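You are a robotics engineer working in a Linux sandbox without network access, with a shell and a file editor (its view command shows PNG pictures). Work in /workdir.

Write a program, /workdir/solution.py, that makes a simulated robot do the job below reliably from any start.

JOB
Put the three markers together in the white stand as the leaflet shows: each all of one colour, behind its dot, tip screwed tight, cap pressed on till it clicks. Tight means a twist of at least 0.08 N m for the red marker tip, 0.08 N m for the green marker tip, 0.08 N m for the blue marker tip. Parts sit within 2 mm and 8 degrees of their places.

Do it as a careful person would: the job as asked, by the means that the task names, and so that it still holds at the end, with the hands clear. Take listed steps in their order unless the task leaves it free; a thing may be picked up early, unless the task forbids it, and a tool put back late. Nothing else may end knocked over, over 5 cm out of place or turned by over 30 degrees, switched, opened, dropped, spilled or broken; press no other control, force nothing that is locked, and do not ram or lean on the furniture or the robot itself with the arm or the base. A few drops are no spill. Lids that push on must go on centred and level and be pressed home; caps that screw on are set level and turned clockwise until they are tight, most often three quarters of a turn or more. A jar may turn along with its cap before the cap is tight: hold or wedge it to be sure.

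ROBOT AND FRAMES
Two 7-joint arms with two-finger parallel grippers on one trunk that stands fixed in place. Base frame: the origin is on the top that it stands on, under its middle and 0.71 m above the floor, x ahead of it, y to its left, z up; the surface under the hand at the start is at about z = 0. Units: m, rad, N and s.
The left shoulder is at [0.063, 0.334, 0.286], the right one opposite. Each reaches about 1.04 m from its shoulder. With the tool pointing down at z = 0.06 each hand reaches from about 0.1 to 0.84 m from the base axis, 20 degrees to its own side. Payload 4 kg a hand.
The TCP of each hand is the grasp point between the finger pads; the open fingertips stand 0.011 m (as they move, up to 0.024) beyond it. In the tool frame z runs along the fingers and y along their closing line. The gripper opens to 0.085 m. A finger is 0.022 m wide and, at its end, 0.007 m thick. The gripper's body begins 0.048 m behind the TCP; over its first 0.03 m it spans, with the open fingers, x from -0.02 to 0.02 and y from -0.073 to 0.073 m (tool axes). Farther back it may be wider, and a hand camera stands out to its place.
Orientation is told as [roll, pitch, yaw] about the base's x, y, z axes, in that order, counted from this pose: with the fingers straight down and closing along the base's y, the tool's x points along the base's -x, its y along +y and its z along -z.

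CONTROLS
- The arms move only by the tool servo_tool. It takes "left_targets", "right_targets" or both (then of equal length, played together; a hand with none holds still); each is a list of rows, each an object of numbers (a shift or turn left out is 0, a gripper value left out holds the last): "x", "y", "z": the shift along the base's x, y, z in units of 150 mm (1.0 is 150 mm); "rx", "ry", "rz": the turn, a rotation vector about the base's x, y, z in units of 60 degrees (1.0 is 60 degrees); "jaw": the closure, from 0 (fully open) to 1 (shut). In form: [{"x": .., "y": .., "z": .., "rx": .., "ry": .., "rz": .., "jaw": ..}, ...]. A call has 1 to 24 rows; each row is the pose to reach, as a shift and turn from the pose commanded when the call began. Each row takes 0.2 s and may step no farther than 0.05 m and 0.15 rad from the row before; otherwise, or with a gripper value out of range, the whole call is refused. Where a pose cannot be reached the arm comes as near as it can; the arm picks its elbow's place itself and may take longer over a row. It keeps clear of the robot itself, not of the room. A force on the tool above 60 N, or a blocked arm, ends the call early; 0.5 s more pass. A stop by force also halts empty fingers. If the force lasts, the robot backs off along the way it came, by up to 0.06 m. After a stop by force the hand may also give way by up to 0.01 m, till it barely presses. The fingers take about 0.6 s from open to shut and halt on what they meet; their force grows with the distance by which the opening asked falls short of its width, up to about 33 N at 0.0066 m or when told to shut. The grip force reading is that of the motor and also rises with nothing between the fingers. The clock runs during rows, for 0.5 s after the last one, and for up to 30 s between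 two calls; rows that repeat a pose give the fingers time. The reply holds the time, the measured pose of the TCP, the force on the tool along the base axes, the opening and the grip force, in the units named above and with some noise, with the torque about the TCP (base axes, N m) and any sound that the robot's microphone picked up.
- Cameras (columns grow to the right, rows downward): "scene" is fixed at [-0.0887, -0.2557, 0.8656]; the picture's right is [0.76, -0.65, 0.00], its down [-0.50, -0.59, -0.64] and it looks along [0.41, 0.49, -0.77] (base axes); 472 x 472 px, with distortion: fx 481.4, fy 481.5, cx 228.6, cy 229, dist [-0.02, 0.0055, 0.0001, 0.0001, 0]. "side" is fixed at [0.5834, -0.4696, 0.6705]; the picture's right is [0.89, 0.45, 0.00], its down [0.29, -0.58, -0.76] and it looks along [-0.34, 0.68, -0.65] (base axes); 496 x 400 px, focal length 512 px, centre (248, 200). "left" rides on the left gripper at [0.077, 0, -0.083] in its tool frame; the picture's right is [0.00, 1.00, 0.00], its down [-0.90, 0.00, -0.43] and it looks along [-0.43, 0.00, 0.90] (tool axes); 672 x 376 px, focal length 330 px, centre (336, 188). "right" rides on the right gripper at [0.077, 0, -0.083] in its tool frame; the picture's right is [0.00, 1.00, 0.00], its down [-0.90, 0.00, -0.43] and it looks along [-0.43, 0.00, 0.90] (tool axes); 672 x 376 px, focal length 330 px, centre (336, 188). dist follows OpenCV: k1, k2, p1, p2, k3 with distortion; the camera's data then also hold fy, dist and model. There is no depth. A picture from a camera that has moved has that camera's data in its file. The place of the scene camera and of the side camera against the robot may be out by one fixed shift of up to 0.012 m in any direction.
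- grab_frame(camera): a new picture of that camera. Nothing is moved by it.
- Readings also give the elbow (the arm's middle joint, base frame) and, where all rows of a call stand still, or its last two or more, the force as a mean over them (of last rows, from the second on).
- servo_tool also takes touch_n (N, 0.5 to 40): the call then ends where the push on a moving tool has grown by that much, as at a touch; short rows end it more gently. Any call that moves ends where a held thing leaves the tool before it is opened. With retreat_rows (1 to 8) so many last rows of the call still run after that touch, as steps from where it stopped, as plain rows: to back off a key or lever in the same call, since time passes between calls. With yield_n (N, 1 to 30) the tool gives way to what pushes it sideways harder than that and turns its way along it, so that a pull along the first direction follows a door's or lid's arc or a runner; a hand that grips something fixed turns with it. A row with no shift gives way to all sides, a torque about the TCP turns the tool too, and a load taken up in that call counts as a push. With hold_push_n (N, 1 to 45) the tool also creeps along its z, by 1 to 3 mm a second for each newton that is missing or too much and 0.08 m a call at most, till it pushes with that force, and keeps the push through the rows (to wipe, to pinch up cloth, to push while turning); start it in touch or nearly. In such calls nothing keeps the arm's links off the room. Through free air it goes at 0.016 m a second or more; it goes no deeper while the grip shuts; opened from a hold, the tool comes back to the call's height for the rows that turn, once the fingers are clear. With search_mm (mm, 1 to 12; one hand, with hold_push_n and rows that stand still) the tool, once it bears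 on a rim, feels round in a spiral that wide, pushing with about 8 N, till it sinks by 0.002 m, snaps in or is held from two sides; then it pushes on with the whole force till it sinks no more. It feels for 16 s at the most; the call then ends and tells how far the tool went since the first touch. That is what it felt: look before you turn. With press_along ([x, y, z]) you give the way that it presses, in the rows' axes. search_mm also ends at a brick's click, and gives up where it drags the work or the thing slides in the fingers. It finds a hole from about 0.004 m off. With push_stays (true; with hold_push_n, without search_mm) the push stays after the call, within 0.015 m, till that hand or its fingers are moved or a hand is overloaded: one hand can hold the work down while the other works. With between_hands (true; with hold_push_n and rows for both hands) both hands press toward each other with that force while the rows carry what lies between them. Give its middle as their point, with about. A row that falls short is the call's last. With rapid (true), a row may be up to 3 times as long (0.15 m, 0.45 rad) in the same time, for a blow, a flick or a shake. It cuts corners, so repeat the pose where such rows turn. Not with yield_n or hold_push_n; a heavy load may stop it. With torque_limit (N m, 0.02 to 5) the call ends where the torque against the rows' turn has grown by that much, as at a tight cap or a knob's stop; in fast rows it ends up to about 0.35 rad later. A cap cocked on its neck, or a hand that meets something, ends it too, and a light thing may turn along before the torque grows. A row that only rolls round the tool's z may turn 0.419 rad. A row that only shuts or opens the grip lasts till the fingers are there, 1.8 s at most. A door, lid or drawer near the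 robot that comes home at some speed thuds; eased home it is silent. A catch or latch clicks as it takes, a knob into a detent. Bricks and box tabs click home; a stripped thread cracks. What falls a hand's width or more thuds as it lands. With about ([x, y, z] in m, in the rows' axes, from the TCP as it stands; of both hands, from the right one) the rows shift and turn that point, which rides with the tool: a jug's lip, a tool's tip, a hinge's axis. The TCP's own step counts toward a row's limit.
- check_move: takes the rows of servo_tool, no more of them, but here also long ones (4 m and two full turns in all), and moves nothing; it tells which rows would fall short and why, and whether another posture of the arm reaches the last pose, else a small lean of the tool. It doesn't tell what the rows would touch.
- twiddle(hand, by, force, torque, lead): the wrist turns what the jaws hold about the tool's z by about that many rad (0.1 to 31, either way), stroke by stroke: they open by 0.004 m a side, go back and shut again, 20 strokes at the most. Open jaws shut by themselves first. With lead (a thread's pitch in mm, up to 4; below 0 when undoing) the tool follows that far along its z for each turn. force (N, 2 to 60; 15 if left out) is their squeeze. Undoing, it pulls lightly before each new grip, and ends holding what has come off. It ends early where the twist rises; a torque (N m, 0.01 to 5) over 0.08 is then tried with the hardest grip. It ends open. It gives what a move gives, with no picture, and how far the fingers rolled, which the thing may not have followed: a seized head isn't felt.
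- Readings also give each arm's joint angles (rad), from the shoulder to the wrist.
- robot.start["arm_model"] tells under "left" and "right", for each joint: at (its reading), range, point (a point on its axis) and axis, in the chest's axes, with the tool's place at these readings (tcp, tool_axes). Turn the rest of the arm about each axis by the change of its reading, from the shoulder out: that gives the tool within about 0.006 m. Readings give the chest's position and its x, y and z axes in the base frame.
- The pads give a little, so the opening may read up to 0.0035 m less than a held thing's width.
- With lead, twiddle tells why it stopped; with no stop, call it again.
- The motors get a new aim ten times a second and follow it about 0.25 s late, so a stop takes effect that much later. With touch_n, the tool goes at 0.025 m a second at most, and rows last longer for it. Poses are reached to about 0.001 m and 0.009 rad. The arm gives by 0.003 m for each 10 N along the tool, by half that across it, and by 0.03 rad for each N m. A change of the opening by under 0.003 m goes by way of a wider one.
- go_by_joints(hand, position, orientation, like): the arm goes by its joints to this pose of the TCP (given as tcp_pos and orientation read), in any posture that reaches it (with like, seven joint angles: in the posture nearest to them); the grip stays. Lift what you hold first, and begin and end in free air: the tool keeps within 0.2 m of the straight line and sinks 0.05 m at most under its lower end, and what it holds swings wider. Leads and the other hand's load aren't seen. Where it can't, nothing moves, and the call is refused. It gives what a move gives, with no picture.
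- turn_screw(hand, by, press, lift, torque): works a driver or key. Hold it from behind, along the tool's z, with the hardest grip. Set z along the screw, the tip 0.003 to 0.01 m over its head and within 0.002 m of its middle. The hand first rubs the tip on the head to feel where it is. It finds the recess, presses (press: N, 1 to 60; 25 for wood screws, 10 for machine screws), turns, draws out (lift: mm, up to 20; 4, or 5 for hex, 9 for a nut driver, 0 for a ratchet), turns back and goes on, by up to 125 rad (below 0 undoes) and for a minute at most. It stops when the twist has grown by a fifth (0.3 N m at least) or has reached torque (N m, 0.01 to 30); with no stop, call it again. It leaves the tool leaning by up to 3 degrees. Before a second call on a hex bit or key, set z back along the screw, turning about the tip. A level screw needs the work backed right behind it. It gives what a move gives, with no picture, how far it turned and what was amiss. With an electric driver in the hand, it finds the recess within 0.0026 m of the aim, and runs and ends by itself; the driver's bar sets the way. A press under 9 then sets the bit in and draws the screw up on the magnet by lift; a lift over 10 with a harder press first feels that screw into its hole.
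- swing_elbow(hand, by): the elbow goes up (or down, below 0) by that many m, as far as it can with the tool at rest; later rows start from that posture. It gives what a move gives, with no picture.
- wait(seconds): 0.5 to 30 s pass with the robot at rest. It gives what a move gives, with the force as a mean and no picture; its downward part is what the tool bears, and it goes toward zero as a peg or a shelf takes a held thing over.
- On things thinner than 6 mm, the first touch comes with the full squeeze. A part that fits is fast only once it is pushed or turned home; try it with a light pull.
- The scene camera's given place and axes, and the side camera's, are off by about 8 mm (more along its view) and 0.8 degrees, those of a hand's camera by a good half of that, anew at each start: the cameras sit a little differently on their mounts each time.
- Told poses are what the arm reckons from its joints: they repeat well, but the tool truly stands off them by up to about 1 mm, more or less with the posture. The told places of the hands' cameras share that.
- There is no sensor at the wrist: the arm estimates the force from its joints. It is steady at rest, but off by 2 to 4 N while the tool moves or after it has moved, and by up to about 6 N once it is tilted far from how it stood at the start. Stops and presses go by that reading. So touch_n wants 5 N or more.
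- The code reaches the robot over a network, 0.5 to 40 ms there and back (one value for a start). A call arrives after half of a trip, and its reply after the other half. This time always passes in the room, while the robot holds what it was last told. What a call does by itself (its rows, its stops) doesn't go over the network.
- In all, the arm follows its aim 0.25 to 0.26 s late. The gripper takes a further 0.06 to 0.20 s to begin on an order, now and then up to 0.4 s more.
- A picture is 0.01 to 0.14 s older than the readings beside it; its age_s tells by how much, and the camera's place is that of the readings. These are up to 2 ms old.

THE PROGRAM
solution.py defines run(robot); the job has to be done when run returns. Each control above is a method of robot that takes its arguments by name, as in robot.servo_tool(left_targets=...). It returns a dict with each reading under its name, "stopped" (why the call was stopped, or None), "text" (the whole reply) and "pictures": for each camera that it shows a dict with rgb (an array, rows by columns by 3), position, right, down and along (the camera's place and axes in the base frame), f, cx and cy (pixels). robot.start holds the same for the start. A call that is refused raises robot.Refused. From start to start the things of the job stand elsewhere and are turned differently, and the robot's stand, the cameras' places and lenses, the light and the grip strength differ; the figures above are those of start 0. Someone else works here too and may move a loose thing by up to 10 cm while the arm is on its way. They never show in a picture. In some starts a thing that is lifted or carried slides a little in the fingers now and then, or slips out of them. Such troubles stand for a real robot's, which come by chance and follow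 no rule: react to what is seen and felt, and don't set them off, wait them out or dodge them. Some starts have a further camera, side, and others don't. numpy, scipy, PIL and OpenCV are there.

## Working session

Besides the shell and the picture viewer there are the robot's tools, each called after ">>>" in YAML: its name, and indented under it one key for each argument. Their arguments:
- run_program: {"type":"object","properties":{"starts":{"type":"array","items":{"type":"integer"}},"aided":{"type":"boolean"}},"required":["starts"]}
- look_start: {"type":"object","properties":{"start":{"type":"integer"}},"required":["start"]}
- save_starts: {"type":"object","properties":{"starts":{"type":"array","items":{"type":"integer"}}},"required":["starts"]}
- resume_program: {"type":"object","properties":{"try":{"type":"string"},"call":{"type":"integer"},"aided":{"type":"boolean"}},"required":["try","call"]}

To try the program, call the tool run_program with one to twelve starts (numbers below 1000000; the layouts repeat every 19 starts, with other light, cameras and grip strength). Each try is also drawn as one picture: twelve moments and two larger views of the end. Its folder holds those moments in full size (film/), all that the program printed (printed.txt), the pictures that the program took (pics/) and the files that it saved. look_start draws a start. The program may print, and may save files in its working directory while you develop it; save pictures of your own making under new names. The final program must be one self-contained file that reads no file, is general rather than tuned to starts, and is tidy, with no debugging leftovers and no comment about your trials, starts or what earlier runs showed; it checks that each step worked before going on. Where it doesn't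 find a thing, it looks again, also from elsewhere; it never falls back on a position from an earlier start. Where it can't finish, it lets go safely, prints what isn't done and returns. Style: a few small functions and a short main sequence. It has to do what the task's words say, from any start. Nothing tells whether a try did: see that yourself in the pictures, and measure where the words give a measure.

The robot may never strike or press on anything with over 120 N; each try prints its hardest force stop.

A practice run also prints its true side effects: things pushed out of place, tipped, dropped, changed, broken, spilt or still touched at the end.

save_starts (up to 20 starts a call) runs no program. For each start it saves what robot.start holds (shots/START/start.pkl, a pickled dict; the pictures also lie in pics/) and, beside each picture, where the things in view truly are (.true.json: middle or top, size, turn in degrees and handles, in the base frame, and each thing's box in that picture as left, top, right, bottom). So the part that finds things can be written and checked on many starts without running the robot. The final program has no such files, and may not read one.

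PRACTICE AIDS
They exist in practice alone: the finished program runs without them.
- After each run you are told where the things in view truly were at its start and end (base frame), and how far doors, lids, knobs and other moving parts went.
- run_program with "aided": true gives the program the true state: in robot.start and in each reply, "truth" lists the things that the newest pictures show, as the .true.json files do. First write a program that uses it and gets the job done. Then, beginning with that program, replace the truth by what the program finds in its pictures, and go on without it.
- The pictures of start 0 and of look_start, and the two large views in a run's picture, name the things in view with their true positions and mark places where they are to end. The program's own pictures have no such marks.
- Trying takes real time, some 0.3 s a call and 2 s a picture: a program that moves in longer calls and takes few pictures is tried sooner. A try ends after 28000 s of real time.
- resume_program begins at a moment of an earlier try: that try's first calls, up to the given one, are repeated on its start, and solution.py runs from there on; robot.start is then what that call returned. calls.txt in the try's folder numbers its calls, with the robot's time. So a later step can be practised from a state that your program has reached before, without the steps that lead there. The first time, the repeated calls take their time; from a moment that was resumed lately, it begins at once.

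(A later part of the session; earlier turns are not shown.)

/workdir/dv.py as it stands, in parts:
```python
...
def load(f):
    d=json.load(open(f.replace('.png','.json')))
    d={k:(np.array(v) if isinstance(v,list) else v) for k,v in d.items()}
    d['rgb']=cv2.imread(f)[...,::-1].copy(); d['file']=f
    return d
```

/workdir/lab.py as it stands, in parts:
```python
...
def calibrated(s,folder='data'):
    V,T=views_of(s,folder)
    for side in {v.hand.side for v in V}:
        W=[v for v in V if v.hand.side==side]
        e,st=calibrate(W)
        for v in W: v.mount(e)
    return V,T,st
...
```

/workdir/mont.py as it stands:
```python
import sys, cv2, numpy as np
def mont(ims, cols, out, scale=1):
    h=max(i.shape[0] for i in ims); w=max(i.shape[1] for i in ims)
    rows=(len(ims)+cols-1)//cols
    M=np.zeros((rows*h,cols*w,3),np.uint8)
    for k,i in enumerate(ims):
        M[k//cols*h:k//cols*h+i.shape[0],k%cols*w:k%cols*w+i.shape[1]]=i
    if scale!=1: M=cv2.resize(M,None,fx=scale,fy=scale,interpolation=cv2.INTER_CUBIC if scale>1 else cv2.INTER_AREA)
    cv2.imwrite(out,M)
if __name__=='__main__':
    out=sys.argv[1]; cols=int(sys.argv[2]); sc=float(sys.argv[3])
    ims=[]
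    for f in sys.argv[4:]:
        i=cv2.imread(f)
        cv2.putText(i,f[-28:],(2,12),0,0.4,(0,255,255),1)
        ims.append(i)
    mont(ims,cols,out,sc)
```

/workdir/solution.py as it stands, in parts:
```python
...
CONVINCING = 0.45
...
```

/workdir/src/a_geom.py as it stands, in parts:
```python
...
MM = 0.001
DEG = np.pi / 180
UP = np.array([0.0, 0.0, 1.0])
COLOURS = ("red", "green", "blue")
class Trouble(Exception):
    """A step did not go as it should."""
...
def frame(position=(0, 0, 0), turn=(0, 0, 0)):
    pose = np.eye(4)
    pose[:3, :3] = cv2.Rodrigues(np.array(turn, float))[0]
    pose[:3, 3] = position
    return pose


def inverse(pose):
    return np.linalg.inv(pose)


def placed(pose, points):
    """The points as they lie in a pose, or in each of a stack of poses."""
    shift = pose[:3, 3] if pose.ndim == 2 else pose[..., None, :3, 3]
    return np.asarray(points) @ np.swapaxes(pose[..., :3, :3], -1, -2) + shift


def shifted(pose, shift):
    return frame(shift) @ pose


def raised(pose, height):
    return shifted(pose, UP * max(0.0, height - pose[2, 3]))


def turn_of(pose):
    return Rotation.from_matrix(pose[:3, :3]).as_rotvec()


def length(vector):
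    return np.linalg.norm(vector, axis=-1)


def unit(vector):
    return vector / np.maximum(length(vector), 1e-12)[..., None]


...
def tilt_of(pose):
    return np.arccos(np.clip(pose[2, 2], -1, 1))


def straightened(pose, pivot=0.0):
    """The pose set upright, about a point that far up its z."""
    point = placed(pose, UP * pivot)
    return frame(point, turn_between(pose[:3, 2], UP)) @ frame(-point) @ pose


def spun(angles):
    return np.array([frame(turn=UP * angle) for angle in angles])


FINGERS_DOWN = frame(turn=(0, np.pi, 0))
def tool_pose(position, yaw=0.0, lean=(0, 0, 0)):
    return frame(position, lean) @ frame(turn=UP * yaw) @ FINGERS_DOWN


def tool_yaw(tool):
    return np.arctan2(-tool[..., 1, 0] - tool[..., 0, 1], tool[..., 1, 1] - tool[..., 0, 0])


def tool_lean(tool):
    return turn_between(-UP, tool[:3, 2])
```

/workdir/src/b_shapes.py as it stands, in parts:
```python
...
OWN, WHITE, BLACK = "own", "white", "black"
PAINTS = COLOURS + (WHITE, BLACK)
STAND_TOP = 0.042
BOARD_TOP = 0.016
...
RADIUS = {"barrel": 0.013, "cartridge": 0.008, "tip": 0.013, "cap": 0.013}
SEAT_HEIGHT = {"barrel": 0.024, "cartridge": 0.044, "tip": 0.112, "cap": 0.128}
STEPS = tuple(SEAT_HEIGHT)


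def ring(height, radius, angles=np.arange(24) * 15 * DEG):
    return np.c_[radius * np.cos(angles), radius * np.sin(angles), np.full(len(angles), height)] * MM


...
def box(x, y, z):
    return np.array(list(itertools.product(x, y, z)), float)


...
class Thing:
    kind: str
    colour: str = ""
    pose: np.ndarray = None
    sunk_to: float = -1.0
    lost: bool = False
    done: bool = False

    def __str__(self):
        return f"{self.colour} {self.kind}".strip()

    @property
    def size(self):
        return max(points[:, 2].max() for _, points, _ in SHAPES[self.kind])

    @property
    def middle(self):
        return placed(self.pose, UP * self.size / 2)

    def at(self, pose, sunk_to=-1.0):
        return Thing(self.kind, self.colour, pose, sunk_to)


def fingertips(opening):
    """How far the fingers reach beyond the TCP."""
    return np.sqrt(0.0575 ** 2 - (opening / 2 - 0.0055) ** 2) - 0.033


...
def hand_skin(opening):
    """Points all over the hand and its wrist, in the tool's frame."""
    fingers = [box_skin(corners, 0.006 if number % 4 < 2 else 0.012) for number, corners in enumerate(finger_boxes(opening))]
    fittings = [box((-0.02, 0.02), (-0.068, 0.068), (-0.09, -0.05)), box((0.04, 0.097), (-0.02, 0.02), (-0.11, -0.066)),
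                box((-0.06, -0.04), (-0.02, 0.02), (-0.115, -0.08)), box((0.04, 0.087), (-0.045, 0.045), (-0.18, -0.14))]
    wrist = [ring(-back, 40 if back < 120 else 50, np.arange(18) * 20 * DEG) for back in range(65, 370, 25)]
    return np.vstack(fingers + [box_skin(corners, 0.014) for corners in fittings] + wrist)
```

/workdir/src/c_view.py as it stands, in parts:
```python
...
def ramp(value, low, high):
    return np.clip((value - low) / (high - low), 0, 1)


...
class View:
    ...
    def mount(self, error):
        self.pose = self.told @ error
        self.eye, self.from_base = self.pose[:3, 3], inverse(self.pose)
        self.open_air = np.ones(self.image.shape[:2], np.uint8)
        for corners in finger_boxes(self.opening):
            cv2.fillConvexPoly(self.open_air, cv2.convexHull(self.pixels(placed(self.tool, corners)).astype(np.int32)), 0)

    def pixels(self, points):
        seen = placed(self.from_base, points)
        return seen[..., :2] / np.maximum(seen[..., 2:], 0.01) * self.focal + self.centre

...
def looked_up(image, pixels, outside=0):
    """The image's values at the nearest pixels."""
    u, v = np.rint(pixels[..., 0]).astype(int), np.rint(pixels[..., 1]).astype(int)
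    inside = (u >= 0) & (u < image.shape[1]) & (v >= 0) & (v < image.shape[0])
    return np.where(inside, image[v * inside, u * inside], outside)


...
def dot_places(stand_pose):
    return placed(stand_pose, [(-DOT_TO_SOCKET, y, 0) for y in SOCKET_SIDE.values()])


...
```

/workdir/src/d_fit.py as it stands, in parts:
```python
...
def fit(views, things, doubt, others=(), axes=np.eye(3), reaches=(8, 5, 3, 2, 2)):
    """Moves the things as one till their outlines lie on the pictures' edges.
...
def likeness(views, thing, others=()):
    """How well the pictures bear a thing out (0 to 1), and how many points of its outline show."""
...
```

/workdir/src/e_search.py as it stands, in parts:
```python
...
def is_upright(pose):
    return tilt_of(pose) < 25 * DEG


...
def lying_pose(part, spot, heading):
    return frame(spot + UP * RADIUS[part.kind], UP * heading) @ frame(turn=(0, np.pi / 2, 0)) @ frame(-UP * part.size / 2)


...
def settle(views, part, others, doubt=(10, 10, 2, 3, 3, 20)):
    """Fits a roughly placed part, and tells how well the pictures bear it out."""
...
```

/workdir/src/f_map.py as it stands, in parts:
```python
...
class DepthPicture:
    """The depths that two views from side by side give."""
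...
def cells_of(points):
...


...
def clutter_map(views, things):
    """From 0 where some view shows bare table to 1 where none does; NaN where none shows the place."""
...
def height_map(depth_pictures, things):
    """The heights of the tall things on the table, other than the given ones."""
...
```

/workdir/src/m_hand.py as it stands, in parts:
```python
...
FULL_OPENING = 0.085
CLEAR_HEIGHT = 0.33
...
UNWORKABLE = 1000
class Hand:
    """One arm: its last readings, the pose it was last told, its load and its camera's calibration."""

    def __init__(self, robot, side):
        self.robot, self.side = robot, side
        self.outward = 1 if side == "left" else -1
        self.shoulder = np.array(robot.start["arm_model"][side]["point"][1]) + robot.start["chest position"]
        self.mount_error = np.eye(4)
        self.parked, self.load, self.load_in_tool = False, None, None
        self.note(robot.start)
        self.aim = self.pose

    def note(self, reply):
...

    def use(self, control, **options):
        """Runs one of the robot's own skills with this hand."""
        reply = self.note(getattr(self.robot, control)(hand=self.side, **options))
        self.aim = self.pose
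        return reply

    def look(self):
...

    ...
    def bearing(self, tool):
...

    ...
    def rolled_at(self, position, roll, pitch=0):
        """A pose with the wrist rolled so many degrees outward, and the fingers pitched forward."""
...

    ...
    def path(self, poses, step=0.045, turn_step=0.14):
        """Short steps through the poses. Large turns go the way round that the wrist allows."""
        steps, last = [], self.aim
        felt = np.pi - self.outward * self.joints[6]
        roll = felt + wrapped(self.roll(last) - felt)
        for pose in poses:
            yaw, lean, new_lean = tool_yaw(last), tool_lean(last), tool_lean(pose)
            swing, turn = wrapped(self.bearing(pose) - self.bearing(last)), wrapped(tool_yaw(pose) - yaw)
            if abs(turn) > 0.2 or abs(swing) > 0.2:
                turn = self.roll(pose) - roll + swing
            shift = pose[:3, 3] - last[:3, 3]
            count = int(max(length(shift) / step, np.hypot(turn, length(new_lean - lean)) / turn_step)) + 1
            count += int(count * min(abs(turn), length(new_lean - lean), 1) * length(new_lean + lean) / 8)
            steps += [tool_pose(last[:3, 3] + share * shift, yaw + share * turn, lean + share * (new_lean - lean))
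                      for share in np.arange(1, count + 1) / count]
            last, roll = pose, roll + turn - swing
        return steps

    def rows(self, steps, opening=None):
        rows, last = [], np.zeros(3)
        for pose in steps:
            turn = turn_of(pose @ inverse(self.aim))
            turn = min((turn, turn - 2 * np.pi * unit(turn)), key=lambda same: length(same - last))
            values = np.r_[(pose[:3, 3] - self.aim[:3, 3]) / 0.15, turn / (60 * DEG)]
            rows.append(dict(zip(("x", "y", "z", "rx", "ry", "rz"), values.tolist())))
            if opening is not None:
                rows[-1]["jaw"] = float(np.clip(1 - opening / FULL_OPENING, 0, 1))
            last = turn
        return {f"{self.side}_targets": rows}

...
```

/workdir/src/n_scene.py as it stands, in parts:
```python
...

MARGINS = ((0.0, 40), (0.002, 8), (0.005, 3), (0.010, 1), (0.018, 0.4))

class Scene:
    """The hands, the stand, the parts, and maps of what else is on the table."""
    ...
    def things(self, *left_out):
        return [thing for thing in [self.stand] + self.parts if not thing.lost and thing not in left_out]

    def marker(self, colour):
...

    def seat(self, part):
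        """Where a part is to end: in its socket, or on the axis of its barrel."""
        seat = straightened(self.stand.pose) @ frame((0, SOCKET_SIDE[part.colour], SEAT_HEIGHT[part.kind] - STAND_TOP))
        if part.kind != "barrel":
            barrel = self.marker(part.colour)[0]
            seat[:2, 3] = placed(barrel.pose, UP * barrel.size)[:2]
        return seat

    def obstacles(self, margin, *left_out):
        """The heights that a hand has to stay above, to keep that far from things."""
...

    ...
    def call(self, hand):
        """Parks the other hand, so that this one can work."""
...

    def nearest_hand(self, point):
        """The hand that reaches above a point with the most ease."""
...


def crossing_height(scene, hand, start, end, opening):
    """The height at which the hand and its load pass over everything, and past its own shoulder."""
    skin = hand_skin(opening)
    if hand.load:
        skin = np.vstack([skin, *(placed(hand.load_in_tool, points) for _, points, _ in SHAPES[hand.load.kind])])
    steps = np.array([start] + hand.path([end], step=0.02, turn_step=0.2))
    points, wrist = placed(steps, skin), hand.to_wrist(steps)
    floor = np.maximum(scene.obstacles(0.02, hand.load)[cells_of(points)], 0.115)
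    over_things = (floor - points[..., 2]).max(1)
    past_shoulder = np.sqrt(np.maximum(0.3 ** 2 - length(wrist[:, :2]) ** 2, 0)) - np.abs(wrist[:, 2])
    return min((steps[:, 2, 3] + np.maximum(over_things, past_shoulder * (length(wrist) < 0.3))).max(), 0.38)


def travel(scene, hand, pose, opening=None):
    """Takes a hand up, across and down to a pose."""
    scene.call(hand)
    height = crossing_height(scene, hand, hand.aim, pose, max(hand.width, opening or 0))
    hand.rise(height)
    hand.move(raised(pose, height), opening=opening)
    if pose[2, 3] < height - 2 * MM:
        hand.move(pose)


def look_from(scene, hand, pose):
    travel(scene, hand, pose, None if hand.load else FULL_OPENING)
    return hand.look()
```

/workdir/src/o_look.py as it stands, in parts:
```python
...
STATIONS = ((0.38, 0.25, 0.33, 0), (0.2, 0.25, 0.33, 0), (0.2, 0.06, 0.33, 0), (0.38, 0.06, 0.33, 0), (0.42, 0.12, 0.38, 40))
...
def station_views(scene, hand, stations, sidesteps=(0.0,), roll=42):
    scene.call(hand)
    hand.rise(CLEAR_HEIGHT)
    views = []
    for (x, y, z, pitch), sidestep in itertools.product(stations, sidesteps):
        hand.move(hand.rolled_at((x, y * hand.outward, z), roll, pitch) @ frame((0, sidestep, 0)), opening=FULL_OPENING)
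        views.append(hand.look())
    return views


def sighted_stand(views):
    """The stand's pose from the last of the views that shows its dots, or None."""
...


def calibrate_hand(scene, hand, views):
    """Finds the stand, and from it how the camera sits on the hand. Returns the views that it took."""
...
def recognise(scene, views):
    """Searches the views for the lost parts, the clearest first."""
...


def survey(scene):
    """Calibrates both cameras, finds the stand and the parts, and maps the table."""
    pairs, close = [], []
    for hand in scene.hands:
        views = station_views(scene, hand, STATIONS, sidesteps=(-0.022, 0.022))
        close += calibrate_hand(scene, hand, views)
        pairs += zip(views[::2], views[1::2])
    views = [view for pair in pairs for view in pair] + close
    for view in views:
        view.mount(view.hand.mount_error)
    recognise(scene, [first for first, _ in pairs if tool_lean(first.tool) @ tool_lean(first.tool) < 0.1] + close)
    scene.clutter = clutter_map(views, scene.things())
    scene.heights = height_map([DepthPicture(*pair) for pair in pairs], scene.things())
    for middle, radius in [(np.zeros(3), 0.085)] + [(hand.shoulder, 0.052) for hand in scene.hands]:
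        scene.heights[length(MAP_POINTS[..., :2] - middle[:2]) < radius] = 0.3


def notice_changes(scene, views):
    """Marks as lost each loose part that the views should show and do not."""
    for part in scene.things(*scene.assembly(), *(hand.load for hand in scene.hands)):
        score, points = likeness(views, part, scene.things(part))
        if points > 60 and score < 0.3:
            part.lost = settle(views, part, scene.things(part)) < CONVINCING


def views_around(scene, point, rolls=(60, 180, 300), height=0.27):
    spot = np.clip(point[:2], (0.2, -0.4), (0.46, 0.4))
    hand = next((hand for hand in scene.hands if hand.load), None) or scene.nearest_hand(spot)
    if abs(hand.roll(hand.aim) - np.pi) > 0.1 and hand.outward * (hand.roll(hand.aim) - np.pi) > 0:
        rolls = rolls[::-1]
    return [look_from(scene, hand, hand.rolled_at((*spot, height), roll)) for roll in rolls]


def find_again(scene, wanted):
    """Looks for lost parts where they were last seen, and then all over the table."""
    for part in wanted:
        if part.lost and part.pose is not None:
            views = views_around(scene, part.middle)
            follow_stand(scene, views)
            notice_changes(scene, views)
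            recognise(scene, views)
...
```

```bash
cd /workdir; python3 - <<'E'
s=open('src/m_hand.py').read()
s=s.replace('''"""One arm: its last readings, the pose it was last told, its load and its camera's calibration."""''','''"""One arm: its last readings, its load and its camera's calibration."""''')
s=s.replace('''        self.note(robot.start)
        self.aim = self.pose
''','''        self.note(robot.start)
''')
s=s.replace('''        reply = self.note(getattr(self.robot, control)(hand=self.side, **options))
        self.aim = self.pose
        return reply
''','''        return self.note(getattr(self.robot, control)(hand=self.side, **options))
''')
i=s.index('    def rows('); 
s=s[:i]+'''    def rows(self, steps, start, opening=None):
        rows, last = [], np.zeros(3)
        for pose in steps:
            turn = turn_of(pose @ inverse(start))
            turn = min((turn, turn - 2 * np.pi * unit(turn)), key=lambda same: length(same - last))
            values = np.r_[(pose[:3, 3] - start[:3, 3]) / 0.15, turn / (60 * DEG)]
            rows.append(dict(zip(("x", "y", "z", "rx", "ry", "rz"), values.round(6).tolist())))
            if opening is not None:
                rows[-1]["jaw"] = float(np.clip(1 - opening / FULL_OPENING, 0, 1))
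            last = turn
        return {f"{self.side}_targets": rows}

    def can_follow(self, *poses):
        try:
            rows = self.rows(self.path(poses, step=0.4, turn_step=0.9), self.pose)
            return "fall short" not in self.robot.check_move(**rows)["text"]
        except self.robot.Refused:
            return False

    def move(self, pose, opening=None, step=0.045, **options):
        """Goes to a pose. Only a touch that was asked for may end the move early."""
        steps, start = np.array(self.path([pose], step)), self.pose
        for some in np.array_split(steps, len(steps) // 25 + 1):
            reply = self.note(self.robot.servo_tool(**self.rows(some, start, opening), **options))
            if "out of reach" in reply["text"] or (reply["stopped"] and "touch_n" not in options):
                raise Trouble(f"the {self.side} hand did not get there: {reply['stopped'] or 'out of reach'}")
            if reply["stopped"]:
                break
            start = some[-1]
        return reply

    def grip(self, opening):
        self.move(self.pose, opening)

    def go_exactly(self, pose):
        """Goes to a nearby pose and takes out what the arm is left off it."""
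        for _ in range(4):
            self.move(pose)
            miss, turn = pose[:3, 3] - self.pose[:3, 3], turn_of(pose @ inverse(self.pose))
            if length(miss[:2]) < 0.7 * MM and abs(miss[2]) < 1.5 * MM and length(turn) < 0.7 * DEG:
                return

    def lower(self, height, force=8):
        """Goes straight down to a height, or till it touches with that force."""
        return self.move(shifted(self.pose, UP * (height - self.pose[2, 3])), step=0.004, touch_n=force)

    def rise(self, height):
        if self.pose[2, 3] < height - 3 * MM:
            self.move(raised(self.pose, height))

    def park(self):
        if not self.parked:
            self.rise(CLEAR_HEIGHT)
            spot = tool_pose(self.shoulder * (1, 1, 0) + (0.27, 0.2 * self.outward, CLEAR_HEIGHT))
            roll = np.clip(np.pi - self.outward * self.joints[6], 1.2, 5.1)
            self.move(tool_pose(spot[:3, 3], self.bearing(spot) + roll))
            self.parked = True
'''
s=s.replace('steps, last = [], self.aim','steps, last = [], self.pose')
open('src/m_hand.py','w').write(s)

s=open('src/n_scene.py').read()
s=s.replace('''        return [thing for thing in [self.stand] + self.parts if not thing.lost and thing not in left_out]
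''','''        """The things whose places are known, without the cartridges that a tip hides."""
        hidden = [marker[1] for colour in COLOURS if len(marker := self.marker(colour)) > 2]
        return [thing for thing in [self.stand] + self.parts if not thing.lost and thing not in (*left_out, *hidden)]
''')
s=s.replace('''    def seat(self, part):''','''    def is_due(self, part):
        return len(self.marker(part.colour)) == STEPS.index(part.kind) and part.tries < MOST_TRIES

    def seat(self, part):''')
s=s.replace('''MARGINS = (''','''MOST_TRIES = 9
MARGINS = (''')
s=s.replace('def crossing_height(scene, hand, start, end, opening):','def crossing_height(scene, hand, end, opening):')
s=s.replace('np.array([start] + hand.path','np.array([hand.pose] + hand.path')
s=s.replace('crossing_height(scene, hand, hand.aim, pose,','crossing_height(scene, hand, pose,')
s=s.replace('''    hand.move(raised(pose, height), opening=opening)
    if pose[2, 3] < height - 2 * MM:''','''    hand.move(raised(pose, height), opening)
    if pose[2, 3] < height - 3 * MM:''')
s=s[:s.index('\n\ndef look_from')]
open('src/n_scene.py','w').write(s)

s=open('src/b_shapes.py').read()
s=s.replace('''    done: bool = False
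''','''    done: bool = False
    tries: int = 0
''')
s=s.replace('''STEPS = tuple(SEAT_HEIGHT)
''','''SUNK_TO = {"barrel": STAND_TOP, "cartridge": 0.121, "tip": -1.0, "cap": -1.0}
STEPS = tuple(SEAT_HEIGHT)
''')
open('src/b_shapes.py','w').write(s)

s=open('src/o_look.py').read()
i=s.index('def survey(')
s=s[:i]+'''def survey(scene):
    """Calibrates both cameras, finds the stand and the parts, and maps the table."""
    pairs, close = [], []
    for hand in scene.hands:
        views = station_views(scene, hand, STATIONS, sidesteps=(-0.022, 0.022))
        close += calibrate_hand(scene, hand, views)
        pairs += zip(views[::2], views[1::2])
    views = [view for pair in pairs for view in pair] + close
    for view in views:
        view.mount(view.hand.mount_error)
    recognise(scene, [view for view, _ in pairs if length(tool_lean(view.tool)) < 0.1] + close)
    if any(part.lost for part in scene.parts):
        search_everywhere(scene)
    scene.clutter = clutter_map(views, scene.things())
    scene.heights = height_map([DepthPicture(*pair) for pair in pairs], scene.things())
    for middle, radius in [(np.zeros(3), 0.085)] + [(hand.shoulder, 0.052) for hand in scene.hands]:
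        scene.heights[length(MAP_POINTS[..., :2] - middle[:2]) < radius] = 0.3


def views_around(scene, point, rolls=(60, 180, 300)):
    spot = np.clip(point[:2], (0.2, -0.4), (0.46, 0.4))
    hand, views = scene.nearest_hand(spot), []
    for roll in rolls if hand.outward * hand.roll(hand.pose) % (2 * np.pi) < np.pi else rolls[::-1]:
        travel(scene, hand, hand.rolled_at((*spot, 0.27), roll), None if hand.load else FULL_OPENING)
        views.append(hand.look())
    return views


def follow_stand(scene, views):
    """Fits the stand with all that is in it, and tells whether the views bear that out."""
    assembly, pose = scene.assembly(), sighted_stand(views)
    if pose is not None and length(dot_places(pose) - dot_places(scene.stand.pose)).max() > 0.004:
        motion = pose @ inverse(scene.stand.pose)
        for thing in assembly:
            thing.pose = motion @ thing.pose
    shown = [thing for thing in assembly if thing in scene.things()]
    before = scene.stand.pose
    fit(views, shown, (3, 3, 0.3, 0.1, 0.1, 2), scene.things(*assembly))
    for thing in assembly:
        if thing not in shown:
            thing.pose = scene.stand.pose @ inverse(before) @ thing.pose
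    return max(likeness(views, thing, scene.things(thing))[0] for thing in shown) > CONVINCING


def notice_changes(scene, views):
    """Marks as lost each loose part that the views should show and do not."""
    for part in scene.things(*scene.assembly(), *(hand.load for hand in scene.hands)):
        score, points = likeness(views, part, scene.things(part))
        if points > 60 and score < 0.15:
            trial = part.at(part.pose, part.sunk_to)
            part.lost = settle(views, trial, scene.things(part)) < CONVINCING
            part.pose = part.pose if part.lost else trial.pose


def seen_at_seat(scene, views, part):
    """Tells whether the views show a part at or just above its seat, and if so notes its pose."""
    trial = part.at(part.pose if part.done else scene.seat(part), SUNK_TO[part.kind])
    if part.kind == "cartridge":
        top = placed(trial.pose, ring(88, 4))
        seen = np.mean([looked_up(view.masks[PAINTS.index(WHITE)], view.pixels(top)) for view in views]) > 0.7
    else:
        seen = settle(views, trial, scene.things(part), (2, 2, 3, 2, 2, 3)) > CONVINCING
    if seen:
        part.pose, part.sunk_to = trial.pose, trial.sunk_to
    part.lost = not seen
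    return seen


def search_everywhere(scene):
    roll = np.random.uniform(40, 100)
    views = [view for hand in scene.hands for view in station_views(scene, hand, STATIONS[:4], roll=roll)]
    notice_changes(scene, views)
    recognise(scene, views)


def find_again(scene, part):
    """Looks for a lost part where it was last seen, then at its seat, then all over the table."""
    if part.pose is not None:
        views = views_around(scene, part.middle)
        notice_changes(scene, views)
        recognise(scene, views)
    if part.lost and scene.is_due(part):
        views = views_around(scene, scene.stand.pose[:3, 3], (90, 270))
        follow_stand(scene, views)
        seen_at_seat(scene, views, part)
    if part.lost:
        search_everywhere(scene)
    if part.lost:
        part.tries += MOST_TRIES // 3
        raise Trouble(f"the {part} was not found")
'''
s=s.replace("@ frame((0, sidestep, 0)), opening=FULL_OPENING)","@ frame((0, sidestep, 0)), FULL_OPENING)")
open('src/o_look.py','w').write(s)
E
cat > src/p_plan.py <<'E'


# ---------------------------------------------------------------- choosing a hand, a grip and a goal

GRIP_HEIGHT = {"barrel": 0.085, "cartridge": 0.095, "tip": 0.0285, "cap": 0.036}
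STRAIGHT_UP_TO = {"barrel": 0.088, "cartridge": 0.087, "tip": 0.0155, "cap": 0.038}
YAWS = np.arange(24) * 15 * DEG
DETOUR_COST = 8


@dataclass
class Plan:
    cost: float
    hand: Hand
    part: Thing
    grip: np.ndarray  # the tool's pose in the part's frame
    goal: np.ndarray  # the part's pose in the frame of its seat if the plan is final, else in the base frame
    final: bool

    def goal_pose(self, scene):
        return scene.seat(self.part) @ self.goal if self.final else self.goal


def opening_for(part):
    return 2 * RADIUS[part.kind] + 0.009


def top_grip(part):
    return frame(UP * GRIP_HEIGHT[part.kind]) @ FINGERS_DOWN


def ranked_plans(scene, part, spins, grips, goals, costs, final):
    """The best plans for each hand, out of all pairs of a grip (with its spin about the part) and a goal."""
    origin = scene.seat(part) if final else np.eye(4)
    picks, puts = part.pose @ spins @ grips, origin @ goals @ grips[:, None]
    hands = [hand for hand in scene.hands if hand.load] or scene.hands
    totals = []
    for hand in hands:
        rolls = hand.roll(picks)[:, None]
        turning = 0.25 * np.abs(hand.roll(puts) - rolls) + 0.1 * np.abs(rolls - hand.roll(hand.pose))
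        totals.append(costs + (not hand.load) * hand.strain(picks)[:, None] + hand.strain(puts) + turning + hand.parked)
    worth = np.min(totals, axis=0) < UNWORKABLE
    crowding = np.zeros(worth.shape)
    crowding[worth] = scene.crowding(puts[worth], hand_skin(opening_for(part)), part, *scene.marker(part.colour) * final)
    plans = []
    for hand, total in zip(hands, totals + crowding + np.random.uniform(0, 0.5 * part.tries + 0.01, worth.shape)):
        for grip in np.argsort(total.min(1))[:5]:
            plans += [Plan(total[grip, goal], hand, part, spins[grip] @ grips[grip], goals[goal] @ inverse(spins[grip]), final)
                      for goal in np.argsort(total[grip])[[0, 3]] if total[grip, goal] < UNWORKABLE]
    return plans


def top_grip_costs(scene, part):
    return scene.crowding(part.pose @ spun(YAWS) @ top_grip(part), hand_skin(opening_for(part)), part)


def final_plans(scene, part):
    """Plans that take an upright part to its seat, with the camera and a barrel's label toward the dots."""
    costs = top_grip_costs(scene, part)[:, None] + 0.75 * (1 - np.cos(YAWS))
    if part.kind == "barrel":
        twist = np.subtract.outer(np.arange(24), np.arange(24))
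        costs += 3 * (twist != 0) + UNWORKABLE * (twist % 6 != 0)
    return ranked_plans(scene, part, spun(YAWS), np.tile(top_grip(part), (24, 1, 1)), spun(YAWS), costs, True)


def side_grips(scene, part):
    """The best grip for each spin about a part and each pitch against its axis: spins, grips and costs."""
    ways = box(np.r_[-150:-29:15, 30:151:15] * DEG, np.arange(0, part.size, 0.006), np.arange(0.010, 0.036, 0.003))
    grips = np.array([frame(UP * height, (0, pitch, 0)) @ FINGERS_DOWN @ frame(-UP * back) for pitch, height, back in ways])
    line = box([0], [0], np.arange(MM, STRAIGHT_UP_TO[part.kind], MM))
    if part.kind == "barrel":
        line = np.vstack([box((-0.008, 0.008), [0], np.arange(0.003, 0.018, MM)), line])
    x, _, z = np.moveaxis(placed(inverse(grips), line), -1, 0)
    bite = (np.abs(x) < 0.010) * (z > -0.012) * ramp(z, 0.023, 0.017)
    sound = (bite.sum(1) > 4) & ~((np.abs(x) < 0.035) & (z < -0.035)).any(1)
    on_foot = (part.kind == "barrel") & (bite[:, line[:, 2] < 0.021].sum(1) > 0)
    skin = hand_skin(opening_for(part))
    can_stand = (placed(grips, skin)[..., 2].min(1) > 0.003) & (np.abs(ways[:, 0]) < 61 * DEG)
    weakness = 25 / np.maximum(bite.sum(1), 1) + 20 * np.abs(ways[:, 1] - part.size / 2)
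    level = np.arctan2(part.pose[2, 1], part.pose[2, 0])
    rolls = np.arange(-165, 181, 15) if abs(part.pose[2, 2]) > 0.7 else (0, 180, -20, 20, 160, -160, -40, 40, 140, -140)
    best = []
    for roll, spin in zip(rolls, spun(level + np.array(rolls) * DEG)):
        picks = part.pose @ spin @ grips
        usable = sound & ~(on_foot & (roll % 180 != 0)) & (picks[:, 2, 2] < -0.45) & (picks[:, 2, 3] > 0.015)
        costs = np.full(len(grips), 2.0 * UNWORKABLE)
        costs[usable] = scene.crowding(picks[usable], skin, part) + weakness[usable] + 3 * abs(np.sin(roll * DEG))
        for pitch in np.unique(ways[:, 0]):
            number = np.argmin(costs + DETOUR_COST * ~can_stand + UNWORKABLE * 9 * (ways[:, 0] != pitch))
            strain = min(hand.strain(picks[number]) for hand in scene.hands)
            best.append((costs[number] + strain + DETOUR_COST * ~can_stand[number], spin, grips[number], costs[number]))
    return map(np.array, zip(*[entry[1:] for entry in sorted(best, key=lambda entry: entry[0])[:16]]))


def free_goals(scene, part):
    """Poses for a part, upright or lying, on bare table near it, and their costs."""
    taken = (np.nan_to_num(scene.clutter, nan=1) > 0.3) | (scene.obstacles(0.015, part) > 0)
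    room = cv2.distanceTransform(np.uint8(~taken), cv2.DIST_L2, 5) * CELL
    spots = box(np.arange(0.16, 0.56, 0.035), np.arange(-0.45, 0.46, 0.035), [0])
    spots = spots[np.min([length(spots[:, :2] - hand.shoulder[:2]) for hand in scene.hands], axis=0) > 0.27]
    rooms = room[cells_of(spots)]
    costs = 3 * length(spots - part.middle * (1, 1, 0)) + 0.06 / (rooms + MM) + UNWORKABLE * (rooms < 0.025)
    goals = []
    for number, yaw in itertools.product(np.argsort(costs)[:24], YAWS[::2]):
        goals.append((frame(spots[number], UP * yaw), costs[number] + DETOUR_COST))
        cost = costs[number] + 2 * DETOUR_COST + UNWORKABLE * (rooms[number] < part.size / 2 + 0.012)
        goals += [(lying_pose(part, spots[number], yaw) @ spin, cost) for spin in spun((0, np.pi))]
    return map(np.array, zip(*goals))


def aside_plans(scene, part):
    """Plans that set a part down in the clear, upright if that can be done."""
    holder = next((hand for hand in scene.hands if hand.load is part), None)
    if holder:
        grip = inverse(holder.load_in_tool)
        spins = spun([np.arctan2(-grip[0, 1], grip[1, 1])])
        grips, costs = inverse(spins) @ grip, np.zeros(1)
    else:
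        spins, grips, costs = side_grips(scene, part)
        if is_upright(part.pose):
            spins, grips = np.r_[spins, spun(YAWS)], np.r_[grips, np.tile(top_grip(part), (24, 1, 1))]
            costs = np.r_[costs, top_grip_costs(scene, part)]
    goals, goal_costs = free_goals(scene, part)
    return ranked_plans(scene, part, spins, grips, goals, costs[:, None] + goal_costs, False)


def best_plan(scene, parts, final=True):
    """The cheapest plan for any of the parts that the arm says it can follow."""
    plans = [plan for part in parts if final and is_upright(part.pose) for plan in final_plans(scene, part)]
    if min((plan.cost for plan in plans), default=UNWORKABLE) > 2 * DETOUR_COST:
        plans += [plan for part in parts for plan in aside_plans(scene, part)]
    for plan in sorted(plans, key=lambda plan: plan.cost)[:30]:
        scene.call(plan.hand)
        pick, put = plan.part.pose @ plan.grip, plan.goal_pose(scene) @ plan.grip
        over_pick, over_put = raised(pick, 0.2), raised(shifted(put, UP * 0.12), 0.2)
        fetching = [] if plan.hand.load else [over_pick, pick]
        if plan.hand.can_follow(raised(plan.hand.pose, 0.2), *fetching, over_pick, over_put, put):
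            return plan
    for part in parts:
        part.tries += 1
    raise Trouble(f"no way was found to move the {parts[0]}")
E
cat > src/s_skills.py <<'E'


# ---------------------------------------------------------------- handling one part

# Above the goal: where a part may first touch, where the hand aims, and up to where it counts as in.
DEPTHS = {"barrel": (0.018, -0.002, 0.009), "cartridge": (0.077, 0.008, 0.03), "tip": (0.021, 0.001, 0.008),
          "cap": (0.034, -0.008, 0.008), "table": (BOARD_TOP, -0.0015, 0.02)}
THREAD_PITCH = 2
THREAD_DEPTH = 0.005
TIGHT_TORQUE = 0.16


def approach(scene, plan):
    """Looks at the part from just above, and tells whether it lies as the plan has it."""
    hand, part = plan.hand, plan.part
    planned = part.pose @ plan.grip
    travel(scene, hand, shifted(planned, UP * 0.08), opening_for(part))
    views, trial = [hand.look()], part.at(part.pose, part.sunk_to)
    if settle(views, trial, scene.things(part), (4, 4, 0.7, 2, 2, 5)) < 0.35:
        part.lost = True
        return False
    part.pose = straightened(trial.pose, 0.7 * part.size) if tilt_of(trial.pose) < 3 * DEG else trial.pose
    change = inverse(planned) @ part.pose @ plan.grip
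    return length(change[:3, 3]) < 0.005 and length(turn_of(change)) < 10 * DEG


def pick_up(plan):
    hand, part = plan.hand, plan.part
    pick = part.pose @ plan.grip
    hand.go_exactly(shifted(pick, UP * 0.042))
    part.lost = True
    if hand.lower(pick[2, 3])["stopped"] and hand.pose[2, 3] > pick[2, 3] + 0.003:
        raise Trouble(f"the fingers met something at the {part}")
    hand.grip(0)
    if abs(hand.width - 2 * RADIUS[part.kind]) > 0.004:
        raise Trouble(f"the fingers missed the {part}")
    hand.load, hand.load_in_tool = part, inverse(plan.grip)
    part.lost, part.sunk_to = False, -1.0
    hand.move(shifted(hand.pose, UP * 0.03), step=0.015)


def check_hold(hand):
    if hand.width < RADIUS[hand.load.kind]:
        raise Trouble(f"the {hand.load} slipped out of the fingers")


def see_load(scene, hand, views):
    """Finds how the part sits in the fingers; it may have slid or swung."""
    part, others = hand.load, scene.things(hand.load)
    closing, pads = hand.pose[:3, 1], placed(hand.pose, UP * 0.015)
    best, best_score = None, 0.3
    for slide, swing in itertools.product((0, 0.009), (0, -14 * DEG, 14 * DEG)):
        trial = part.at(frame(pads - UP * slide, closing * swing) @ frame(-pads) @ part.pose)
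        axes = np.transpose([np.cross(closing, trial.pose[:3, 2]), closing, trial.pose[:3, 2]])
        fit(views, [trial], (3, 0.7, 5, 0.5, 5, 10 if part.kind == "barrel" else 0.1), others, axes, (14, 8, 5, 3, 2, 2))
        score = likeness(views, trial, others)[0]
        if score > best_score + 0.03:
            best, best_score = trial, score
        if best_score > 0.65:
            break
    if not best:
        raise Trouble(f"the {part} does not show in the fingers")
    part.pose, hand.load_in_tool = best.pose, inverse(hand.pose) @ best.pose


def see_seat(scene, part, views):
    """Finds the stand, and the marker that the part goes on, as this hand's camera has them."""
    if not follow_stand(scene, views):
        follow_stand(scene, views_around(scene, scene.stand.pose[:3, 3], (90, 270)))
        return False
    marker = scene.marker(part.colour)
    if marker:
        fit(views, marker, (1.5, 1.5, 0.2, 0.3, 0.3, 0.1), scene.things(*marker), reaches=(5, 3, 2))
    return True


def put(scene, plan):
    """Lowers the held part to its goal by touch and lets go. Returns the reply of the last move down."""
    hand, part = plan.hand, plan.part
    first_touch, aim, slack = DEPTHS[part.kind if plan.final else "table"]
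    for _ in range(4):
        travel(scene, hand, shifted(plan.goal_pose(scene) @ inverse(hand.load_in_tool), UP * (first_touch + 0.07)))
        views = [hand.look()]
        check_hold(hand)
        see_load(scene, hand, views)
        if plan.final and not see_seat(scene, part, views):
            continue
        goal = plan.goal_pose(scene)
        tool = goal @ inverse(hand.load_in_tool)
        hand.go_exactly(shifted(tool, UP * (first_touch + 0.005)))
        reply = hand.lower(tool[2, 3] + aim, 12 if plan.final and part.kind == "cap" else 8)
        check_hold(hand)
        if hand.pose[2, 3] < tool[2, 3] + slack:
            hand.load, part.pose = None, shifted(goal, UP * (not plan.final) * max(0, hand.pose[2, 3] - tool[2, 3]))
            hand.grip(opening_for(part))
            return reply
        hand.rise(tool[2, 3] + first_touch + 0.02)
    raise Trouble(f"the {part} did not go in")


def tighten(scene, hand, tip):
    """Screws on the tip that the open fingers stand around."""
    axis = scene.seat(tip)[:3, 3]
    hand.go_exactly(tool_pose(axis + UP * (GRIP_HEIGHT["tip"] + THREAD_DEPTH), tool_yaw(hand.pose)))
    for _ in range(4):
        reply = hand.use("twiddle", by=25, force=15, lead=THREAD_PITCH, torque=TIGHT_TORQUE)
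        if "torque" in (reply["stopped"] or "") and reply["fingers rolled"] < 0.4:
            return
    raise Trouble(f"the {tip} did not get tight")


def press_home(scene, hand, cap):
    """Presses on a cap with the shut fingertips."""
    top = scene.seat(cap)[:3, 3] + UP * (cap.size + fingertips(0))
    hand.rise(top[2] + 0.015)
    hand.grip(0)
    hand.go_exactly(tool_pose(top + UP * 0.015, tool_yaw(hand.pose)))
    hand.lower(top[2] - 0.015, 25)


def rests_on_seat(scene, part):
    offset = part.pose[:3, 3] - scene.seat(part)[:3, 3]
    return is_upright(part.pose) and length(offset[:2]) < 0.005 and -0.004 < offset[2] < DEPTHS[part.kind][2] + 0.002


def fasten(scene, hand, part, clicked=False):
    """Finishes a part that rests on its seat, with the hand at it, and takes the hand away."""
    if part.kind == "tip":
        tighten(scene, hand, part)
    elif part.kind == "cap" and not clicked:
        press_home(scene, hand, part)
    part.pose = shifted(straightened(part.pose), scene.seat(part)[:3, 3] - part.pose[:3, 3])
    part.done, part.sunk_to = True, SUNK_TO[part.kind]


def work_on(scene, parts, final=True):
    """Takes one of the parts a step further: finds it, sets it in the clear, or puts it in place."""
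    for part in parts:
        if part.lost:
            return find_again(scene, part)
        if final and rests_on_seat(scene, part):
            hand, part.tries = scene.nearest_hand(part.middle), part.tries + 1
            if part.kind in ("tip", "cap"):
                travel(scene, hand, hand.rolled_at(part.pose[:3, 3] + UP * 0.08, 180), opening_for(part))
            return fasten(scene, hand, part)
    plan = best_plan(scene, parts, final)
    plan.part.tries += 1
    if approach(scene, plan):
        pick_up(plan)
        reply = put(scene, plan)
        if plan.final:
            fasten(scene, plan.hand, plan.part, clicked="snap" in reply["text"])
        plan.hand.rise(plan.hand.pose[2, 3] + 0.05)


def recover(scene):
    """After trouble: sets down what a hand still holds, and takes the hand up."""
    for hand in scene.hands:
        if not hand.parked:
            hand.note(hand.robot.wait(seconds=0.5))
            part = hand.load
            if part and hand.width > RADIUS[part.kind]:
                hand.rise(hand.pose[2, 3] + 0.02)
                put(scene, best_plan(scene, [part], final=False))
            elif part:
                hand.load, part.lost = None, True
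            hand.grip(max(hand.width, 0.035))
            hand.rise(0.2)


def inspect(scene):
    """Looks at the markers from two sides, and takes back each last part that does not sit right."""
    views = views_around(scene, scene.stand.pose[:3, 3], (90, 270))
    follow_stand(scene, views)
    for colour in COLOURS:
        for part in scene.marker(colour)[::-1]:
            seen = seen_at_seat(scene, views, part)
            offset = part.pose[:3, 3] - scene.seat(part)[:3, 3]
            part.done = seen and length(offset[:2]) < 0.004 and abs(offset[2]) < 0.0025 and tilt_of(part.pose) < 6 * DEG
            if seen:
                break
    notice_changes(scene, views)
E
cat > src/w_main.py <<'E'


# ---------------------------------------------------------------- the job

def attempt(scene, action, *arguments):
    """Does one thing; if it goes wrong, says so and makes the hands safe."""
    errors = (Trouble, scene.hands[0].robot.Refused)
    for step in (lambda: action(scene, *arguments), lambda: recover(scene), lambda: recover(scene)):
        try:
            return step()
        except errors as trouble:
            print(trouble)
    raise Trouble("the hands could not get clear")


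def fallen_parts(scene):
    return [part for part in scene.parts if part.tries < MOST_TRIES and (part.lost or not is_upright(part.pose))]


def due_parts(scene):
    """The parts that the leaflet's earliest open step still needs."""
    due = [part for part in scene.parts if scene.is_due(part)]
    return [part for part in due if part.kind == due[0].kind]


def assemble(scene):
    survey(scene)
    while parts := fallen_parts(scene):
        attempt(scene, work_on, parts, False)
    while parts := due_parts(scene):
        attempt(scene, work_on, parts)
        if not set(parts) & set(due_parts(scene)):
            attempt(scene, inspect)


def withdraw(scene):
    """Sets down whatever is still held, and parks both hands."""
    for hand in scene.hands:
        if hand.load:
            hand.lower(0.02)
            hand.load = None
            hand.grip(hand.width + 0.01)
        hand.park()


def run(robot):
    scene = Scene(robot)
    for stage in (assemble, withdraw):
        try:
            stage(scene)
        except (Trouble, robot.Refused) as trouble:
            print(trouble)
    missing = [str(part) for part in scene.parts if not part.done]
    print("Not done: " + ", ".join(missing) if missing else "All three markers are put together.")
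E
cat > tmp/p1.py <<'E'
# offline planner test with true places
from lab import *
class FakeRobot:
    class Refused(Exception): pass
    def __init__(s,n): s.start=pickle.load(open(f'/workdir/shots/{n}/start.pkl','rb'))
def describe(p,scene):
    pick=p.part.pose@p.grip; put=p.goal_pose(scene)@p.grip
    return f"{p.part} {p.cost:.1f} {p.hand.side[0]} final={p.final} pick{pick[:3,3]} roll {p.hand.roll(pick)/DEG:.0f} lean {length(tool_lean(pick))/DEG:.0f} grip z {p.grip[2,3]:.3f} put{put[:3,3]} roll {p.hand.roll(put)/DEG:.0f} lean {length(tool_lean(put))/DEG:.0f} goaltilt {tilt_of(p.goal)/DEG:.0f}"
def scene_of(s):
    f=f'tmp/scene{s}.pkl'
    sc=Scene(FakeRobot(s))
    if not os.path.exists(f):
        V,T,st=calibrated(s); sc.stand.pose=st; recognise(sc,V)
        C=clutter_map(V,sc.things())
        L=T['marker leaflet']; 
        pickle.dump((st,[(p.pose,p.sunk_to,p.lost) for p in sc.parts],C,T),open(f,'wb'))
    st,P,C,T=pickle.load(open(f,'rb')); sc.stand.pose=st; sc.clutter=C
    for p,(a,b,c) in zip(sc.parts,P): p.pose,p.sunk_to,p.lost=a,b,c
    L=T['marker leaflet']; Q=placed(inverse(frame(L['centre'],UP*(L['yaw']+90)*DEG)),MAP_POINTS.reshape(-1,3)).reshape(MAP_POINTS.shape)
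    if np.cos((L['yaw']+90)*DEG)<0: Q=-Q
    sc.heights=np.float32(np.clip((Q[...,0]+0.0965)*2.05,0,0.275)*(abs(Q[...,1])<0.214))
    if 'phone stand' in T: sc.heights[length(MAP_POINTS[...,:2]-T['phone stand']['centre'][:2])<0.035]=0.07
    for middle, radius in [(np.zeros(3), 0.085)] + [(hand.shoulder, 0.052) for hand in sc.hands]:
        sc.heights[length(MAP_POINTS[..., :2] - middle[:2]) < radius] = 0.3
    return sc
if __name__=='__main__':
  for s in map(int,sys.argv[1:]):
    sc=scene_of(s); print('==',s,[str(p) for p in sc.parts if p.lost])
    while parts:=[p for p in fallen_parts(sc) if not p.lost]:
        t=time.time(); plans=sorted([q for p in parts for q in aside_plans(sc,p)],key=lambda p:p.cost)
        if not plans: print('NO PLAN',parts[0]); break
        p=plans[0]; print(describe(p,sc),f'{time.time()-t:.1f}s'); p.part.pose=p.goal; p.part.tries+=1; p.part.sunk_to=-1
    out=[]
    while parts:=[p for p in due_parts(sc) if not p.lost]:
        plans=sorted([q for p in parts if is_upright(p.pose) for q in final_plans(sc,p)],key=lambda p:p.cost)
        if not plans: print('NO PLAN',parts[0]); break
        p=plans[0]; out.append(f'{p.part.colour[0]}{p.part.kind[:3]}{p.hand.side[0].upper()} {p.cost:.1f}'+('*' if p.part.kind=='barrel' and length(turn_of(p.goal))>0.1 else ''))
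        p.part.pose=p.goal_pose(sc); p.part.done=True
        for h in sc.hands: h.parked=h is not p.hand
    print('  '.join(out))
E
export OMP_NUM_THREADS=1; (python3 tmp/p1.py 0 1 2 3 4 5 6 7 8 9 > tmp/a.txt 2>&1 &  python3 tmp/p1.py 10 11 12 13 14 15 16 17 18 > tmp/b.txt 2>&1; wait); cat tmp/a.txt tmp/b.txt
```

```text
Traceback (most recent call last):
  File "/workdir/tmp/p1.py", line 28, in <module>
    sc=scene_of(s); print('==',s,[str(p) for p in sc.parts if p.lost])
  File "/workdir/tmp/p1.py", line 15, in scene_of
    L=T['marker leaflet'];
      ~^^^^^^^^^^^^^^^^^^
KeyError: 'marker leaflet'
Traceback (most recent call last):
  File "/workdir/tmp/p1.py", line 28, in <module>
    sc=scene_of(s); print('==',s,[str(p) for p in sc.parts if p.lost])
  File "/workdir/tmp/p1.py", line 15, in scene_of
    L=T['marker leaflet'];
      ~^^^^^^^^^^^^^^^^^^
KeyError: 'marker leaflet'
```

```bash
cd /workdir; python3 - <<'E'
import json,glob
for s in range(19):
    T={}
    for f in glob.glob(f'shots/{s}/pics/*.true.json'):
        d=json.load(open(f)); d=d if isinstance(d,list) else d.get('things',d)
        T.update({t['name']:t for t in d})
    print(s,{k:T['marker leaflet'][k] for k in ('centre','yaw')} if 'marker leaflet' in T else None,end=' | ')
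E
```

```text
0 {'centre': [0.64, 0.27, 0.133], 'yaw': -89.0} | 1 None | 2 None | 3 None | 4 {'centre': [0.683, 0.27, 0.133], 'yaw': -92.0} | 5 {'centre': [0.654, 0.092, 0.133], 'yaw': -91.0} | 6 None | 7 None | 8 {'centre': [0.658, 0.249, 0.133], 'yaw': -90.0} | 9 {'centre': [0.659, 0.124, 0.133], 'yaw': -93.0} | 10 {'centre': [0.645, 0.063, 0.133], 'yaw': -88.0} | 11 {'centre': [0.6, 0.147, 0.133], 'yaw': -84.0} | 12 None | 13 {'centre': [0.66, 0.129, 0.133], 'yaw': -82.0} | 14 None | 15 {'centre': [0.66, 0.31, 0.133], 'yaw': -88.0} | 16 {'centre': [0.64, 0.205, 0.133], 'yaw': -89.0} | 17 {'centre': [0.603, 0.182, 0.133], 'yaw': -92.0} | 18 {'centre': [0.632, 0.165, 0.133], 'yaw': -93.0} | 
```

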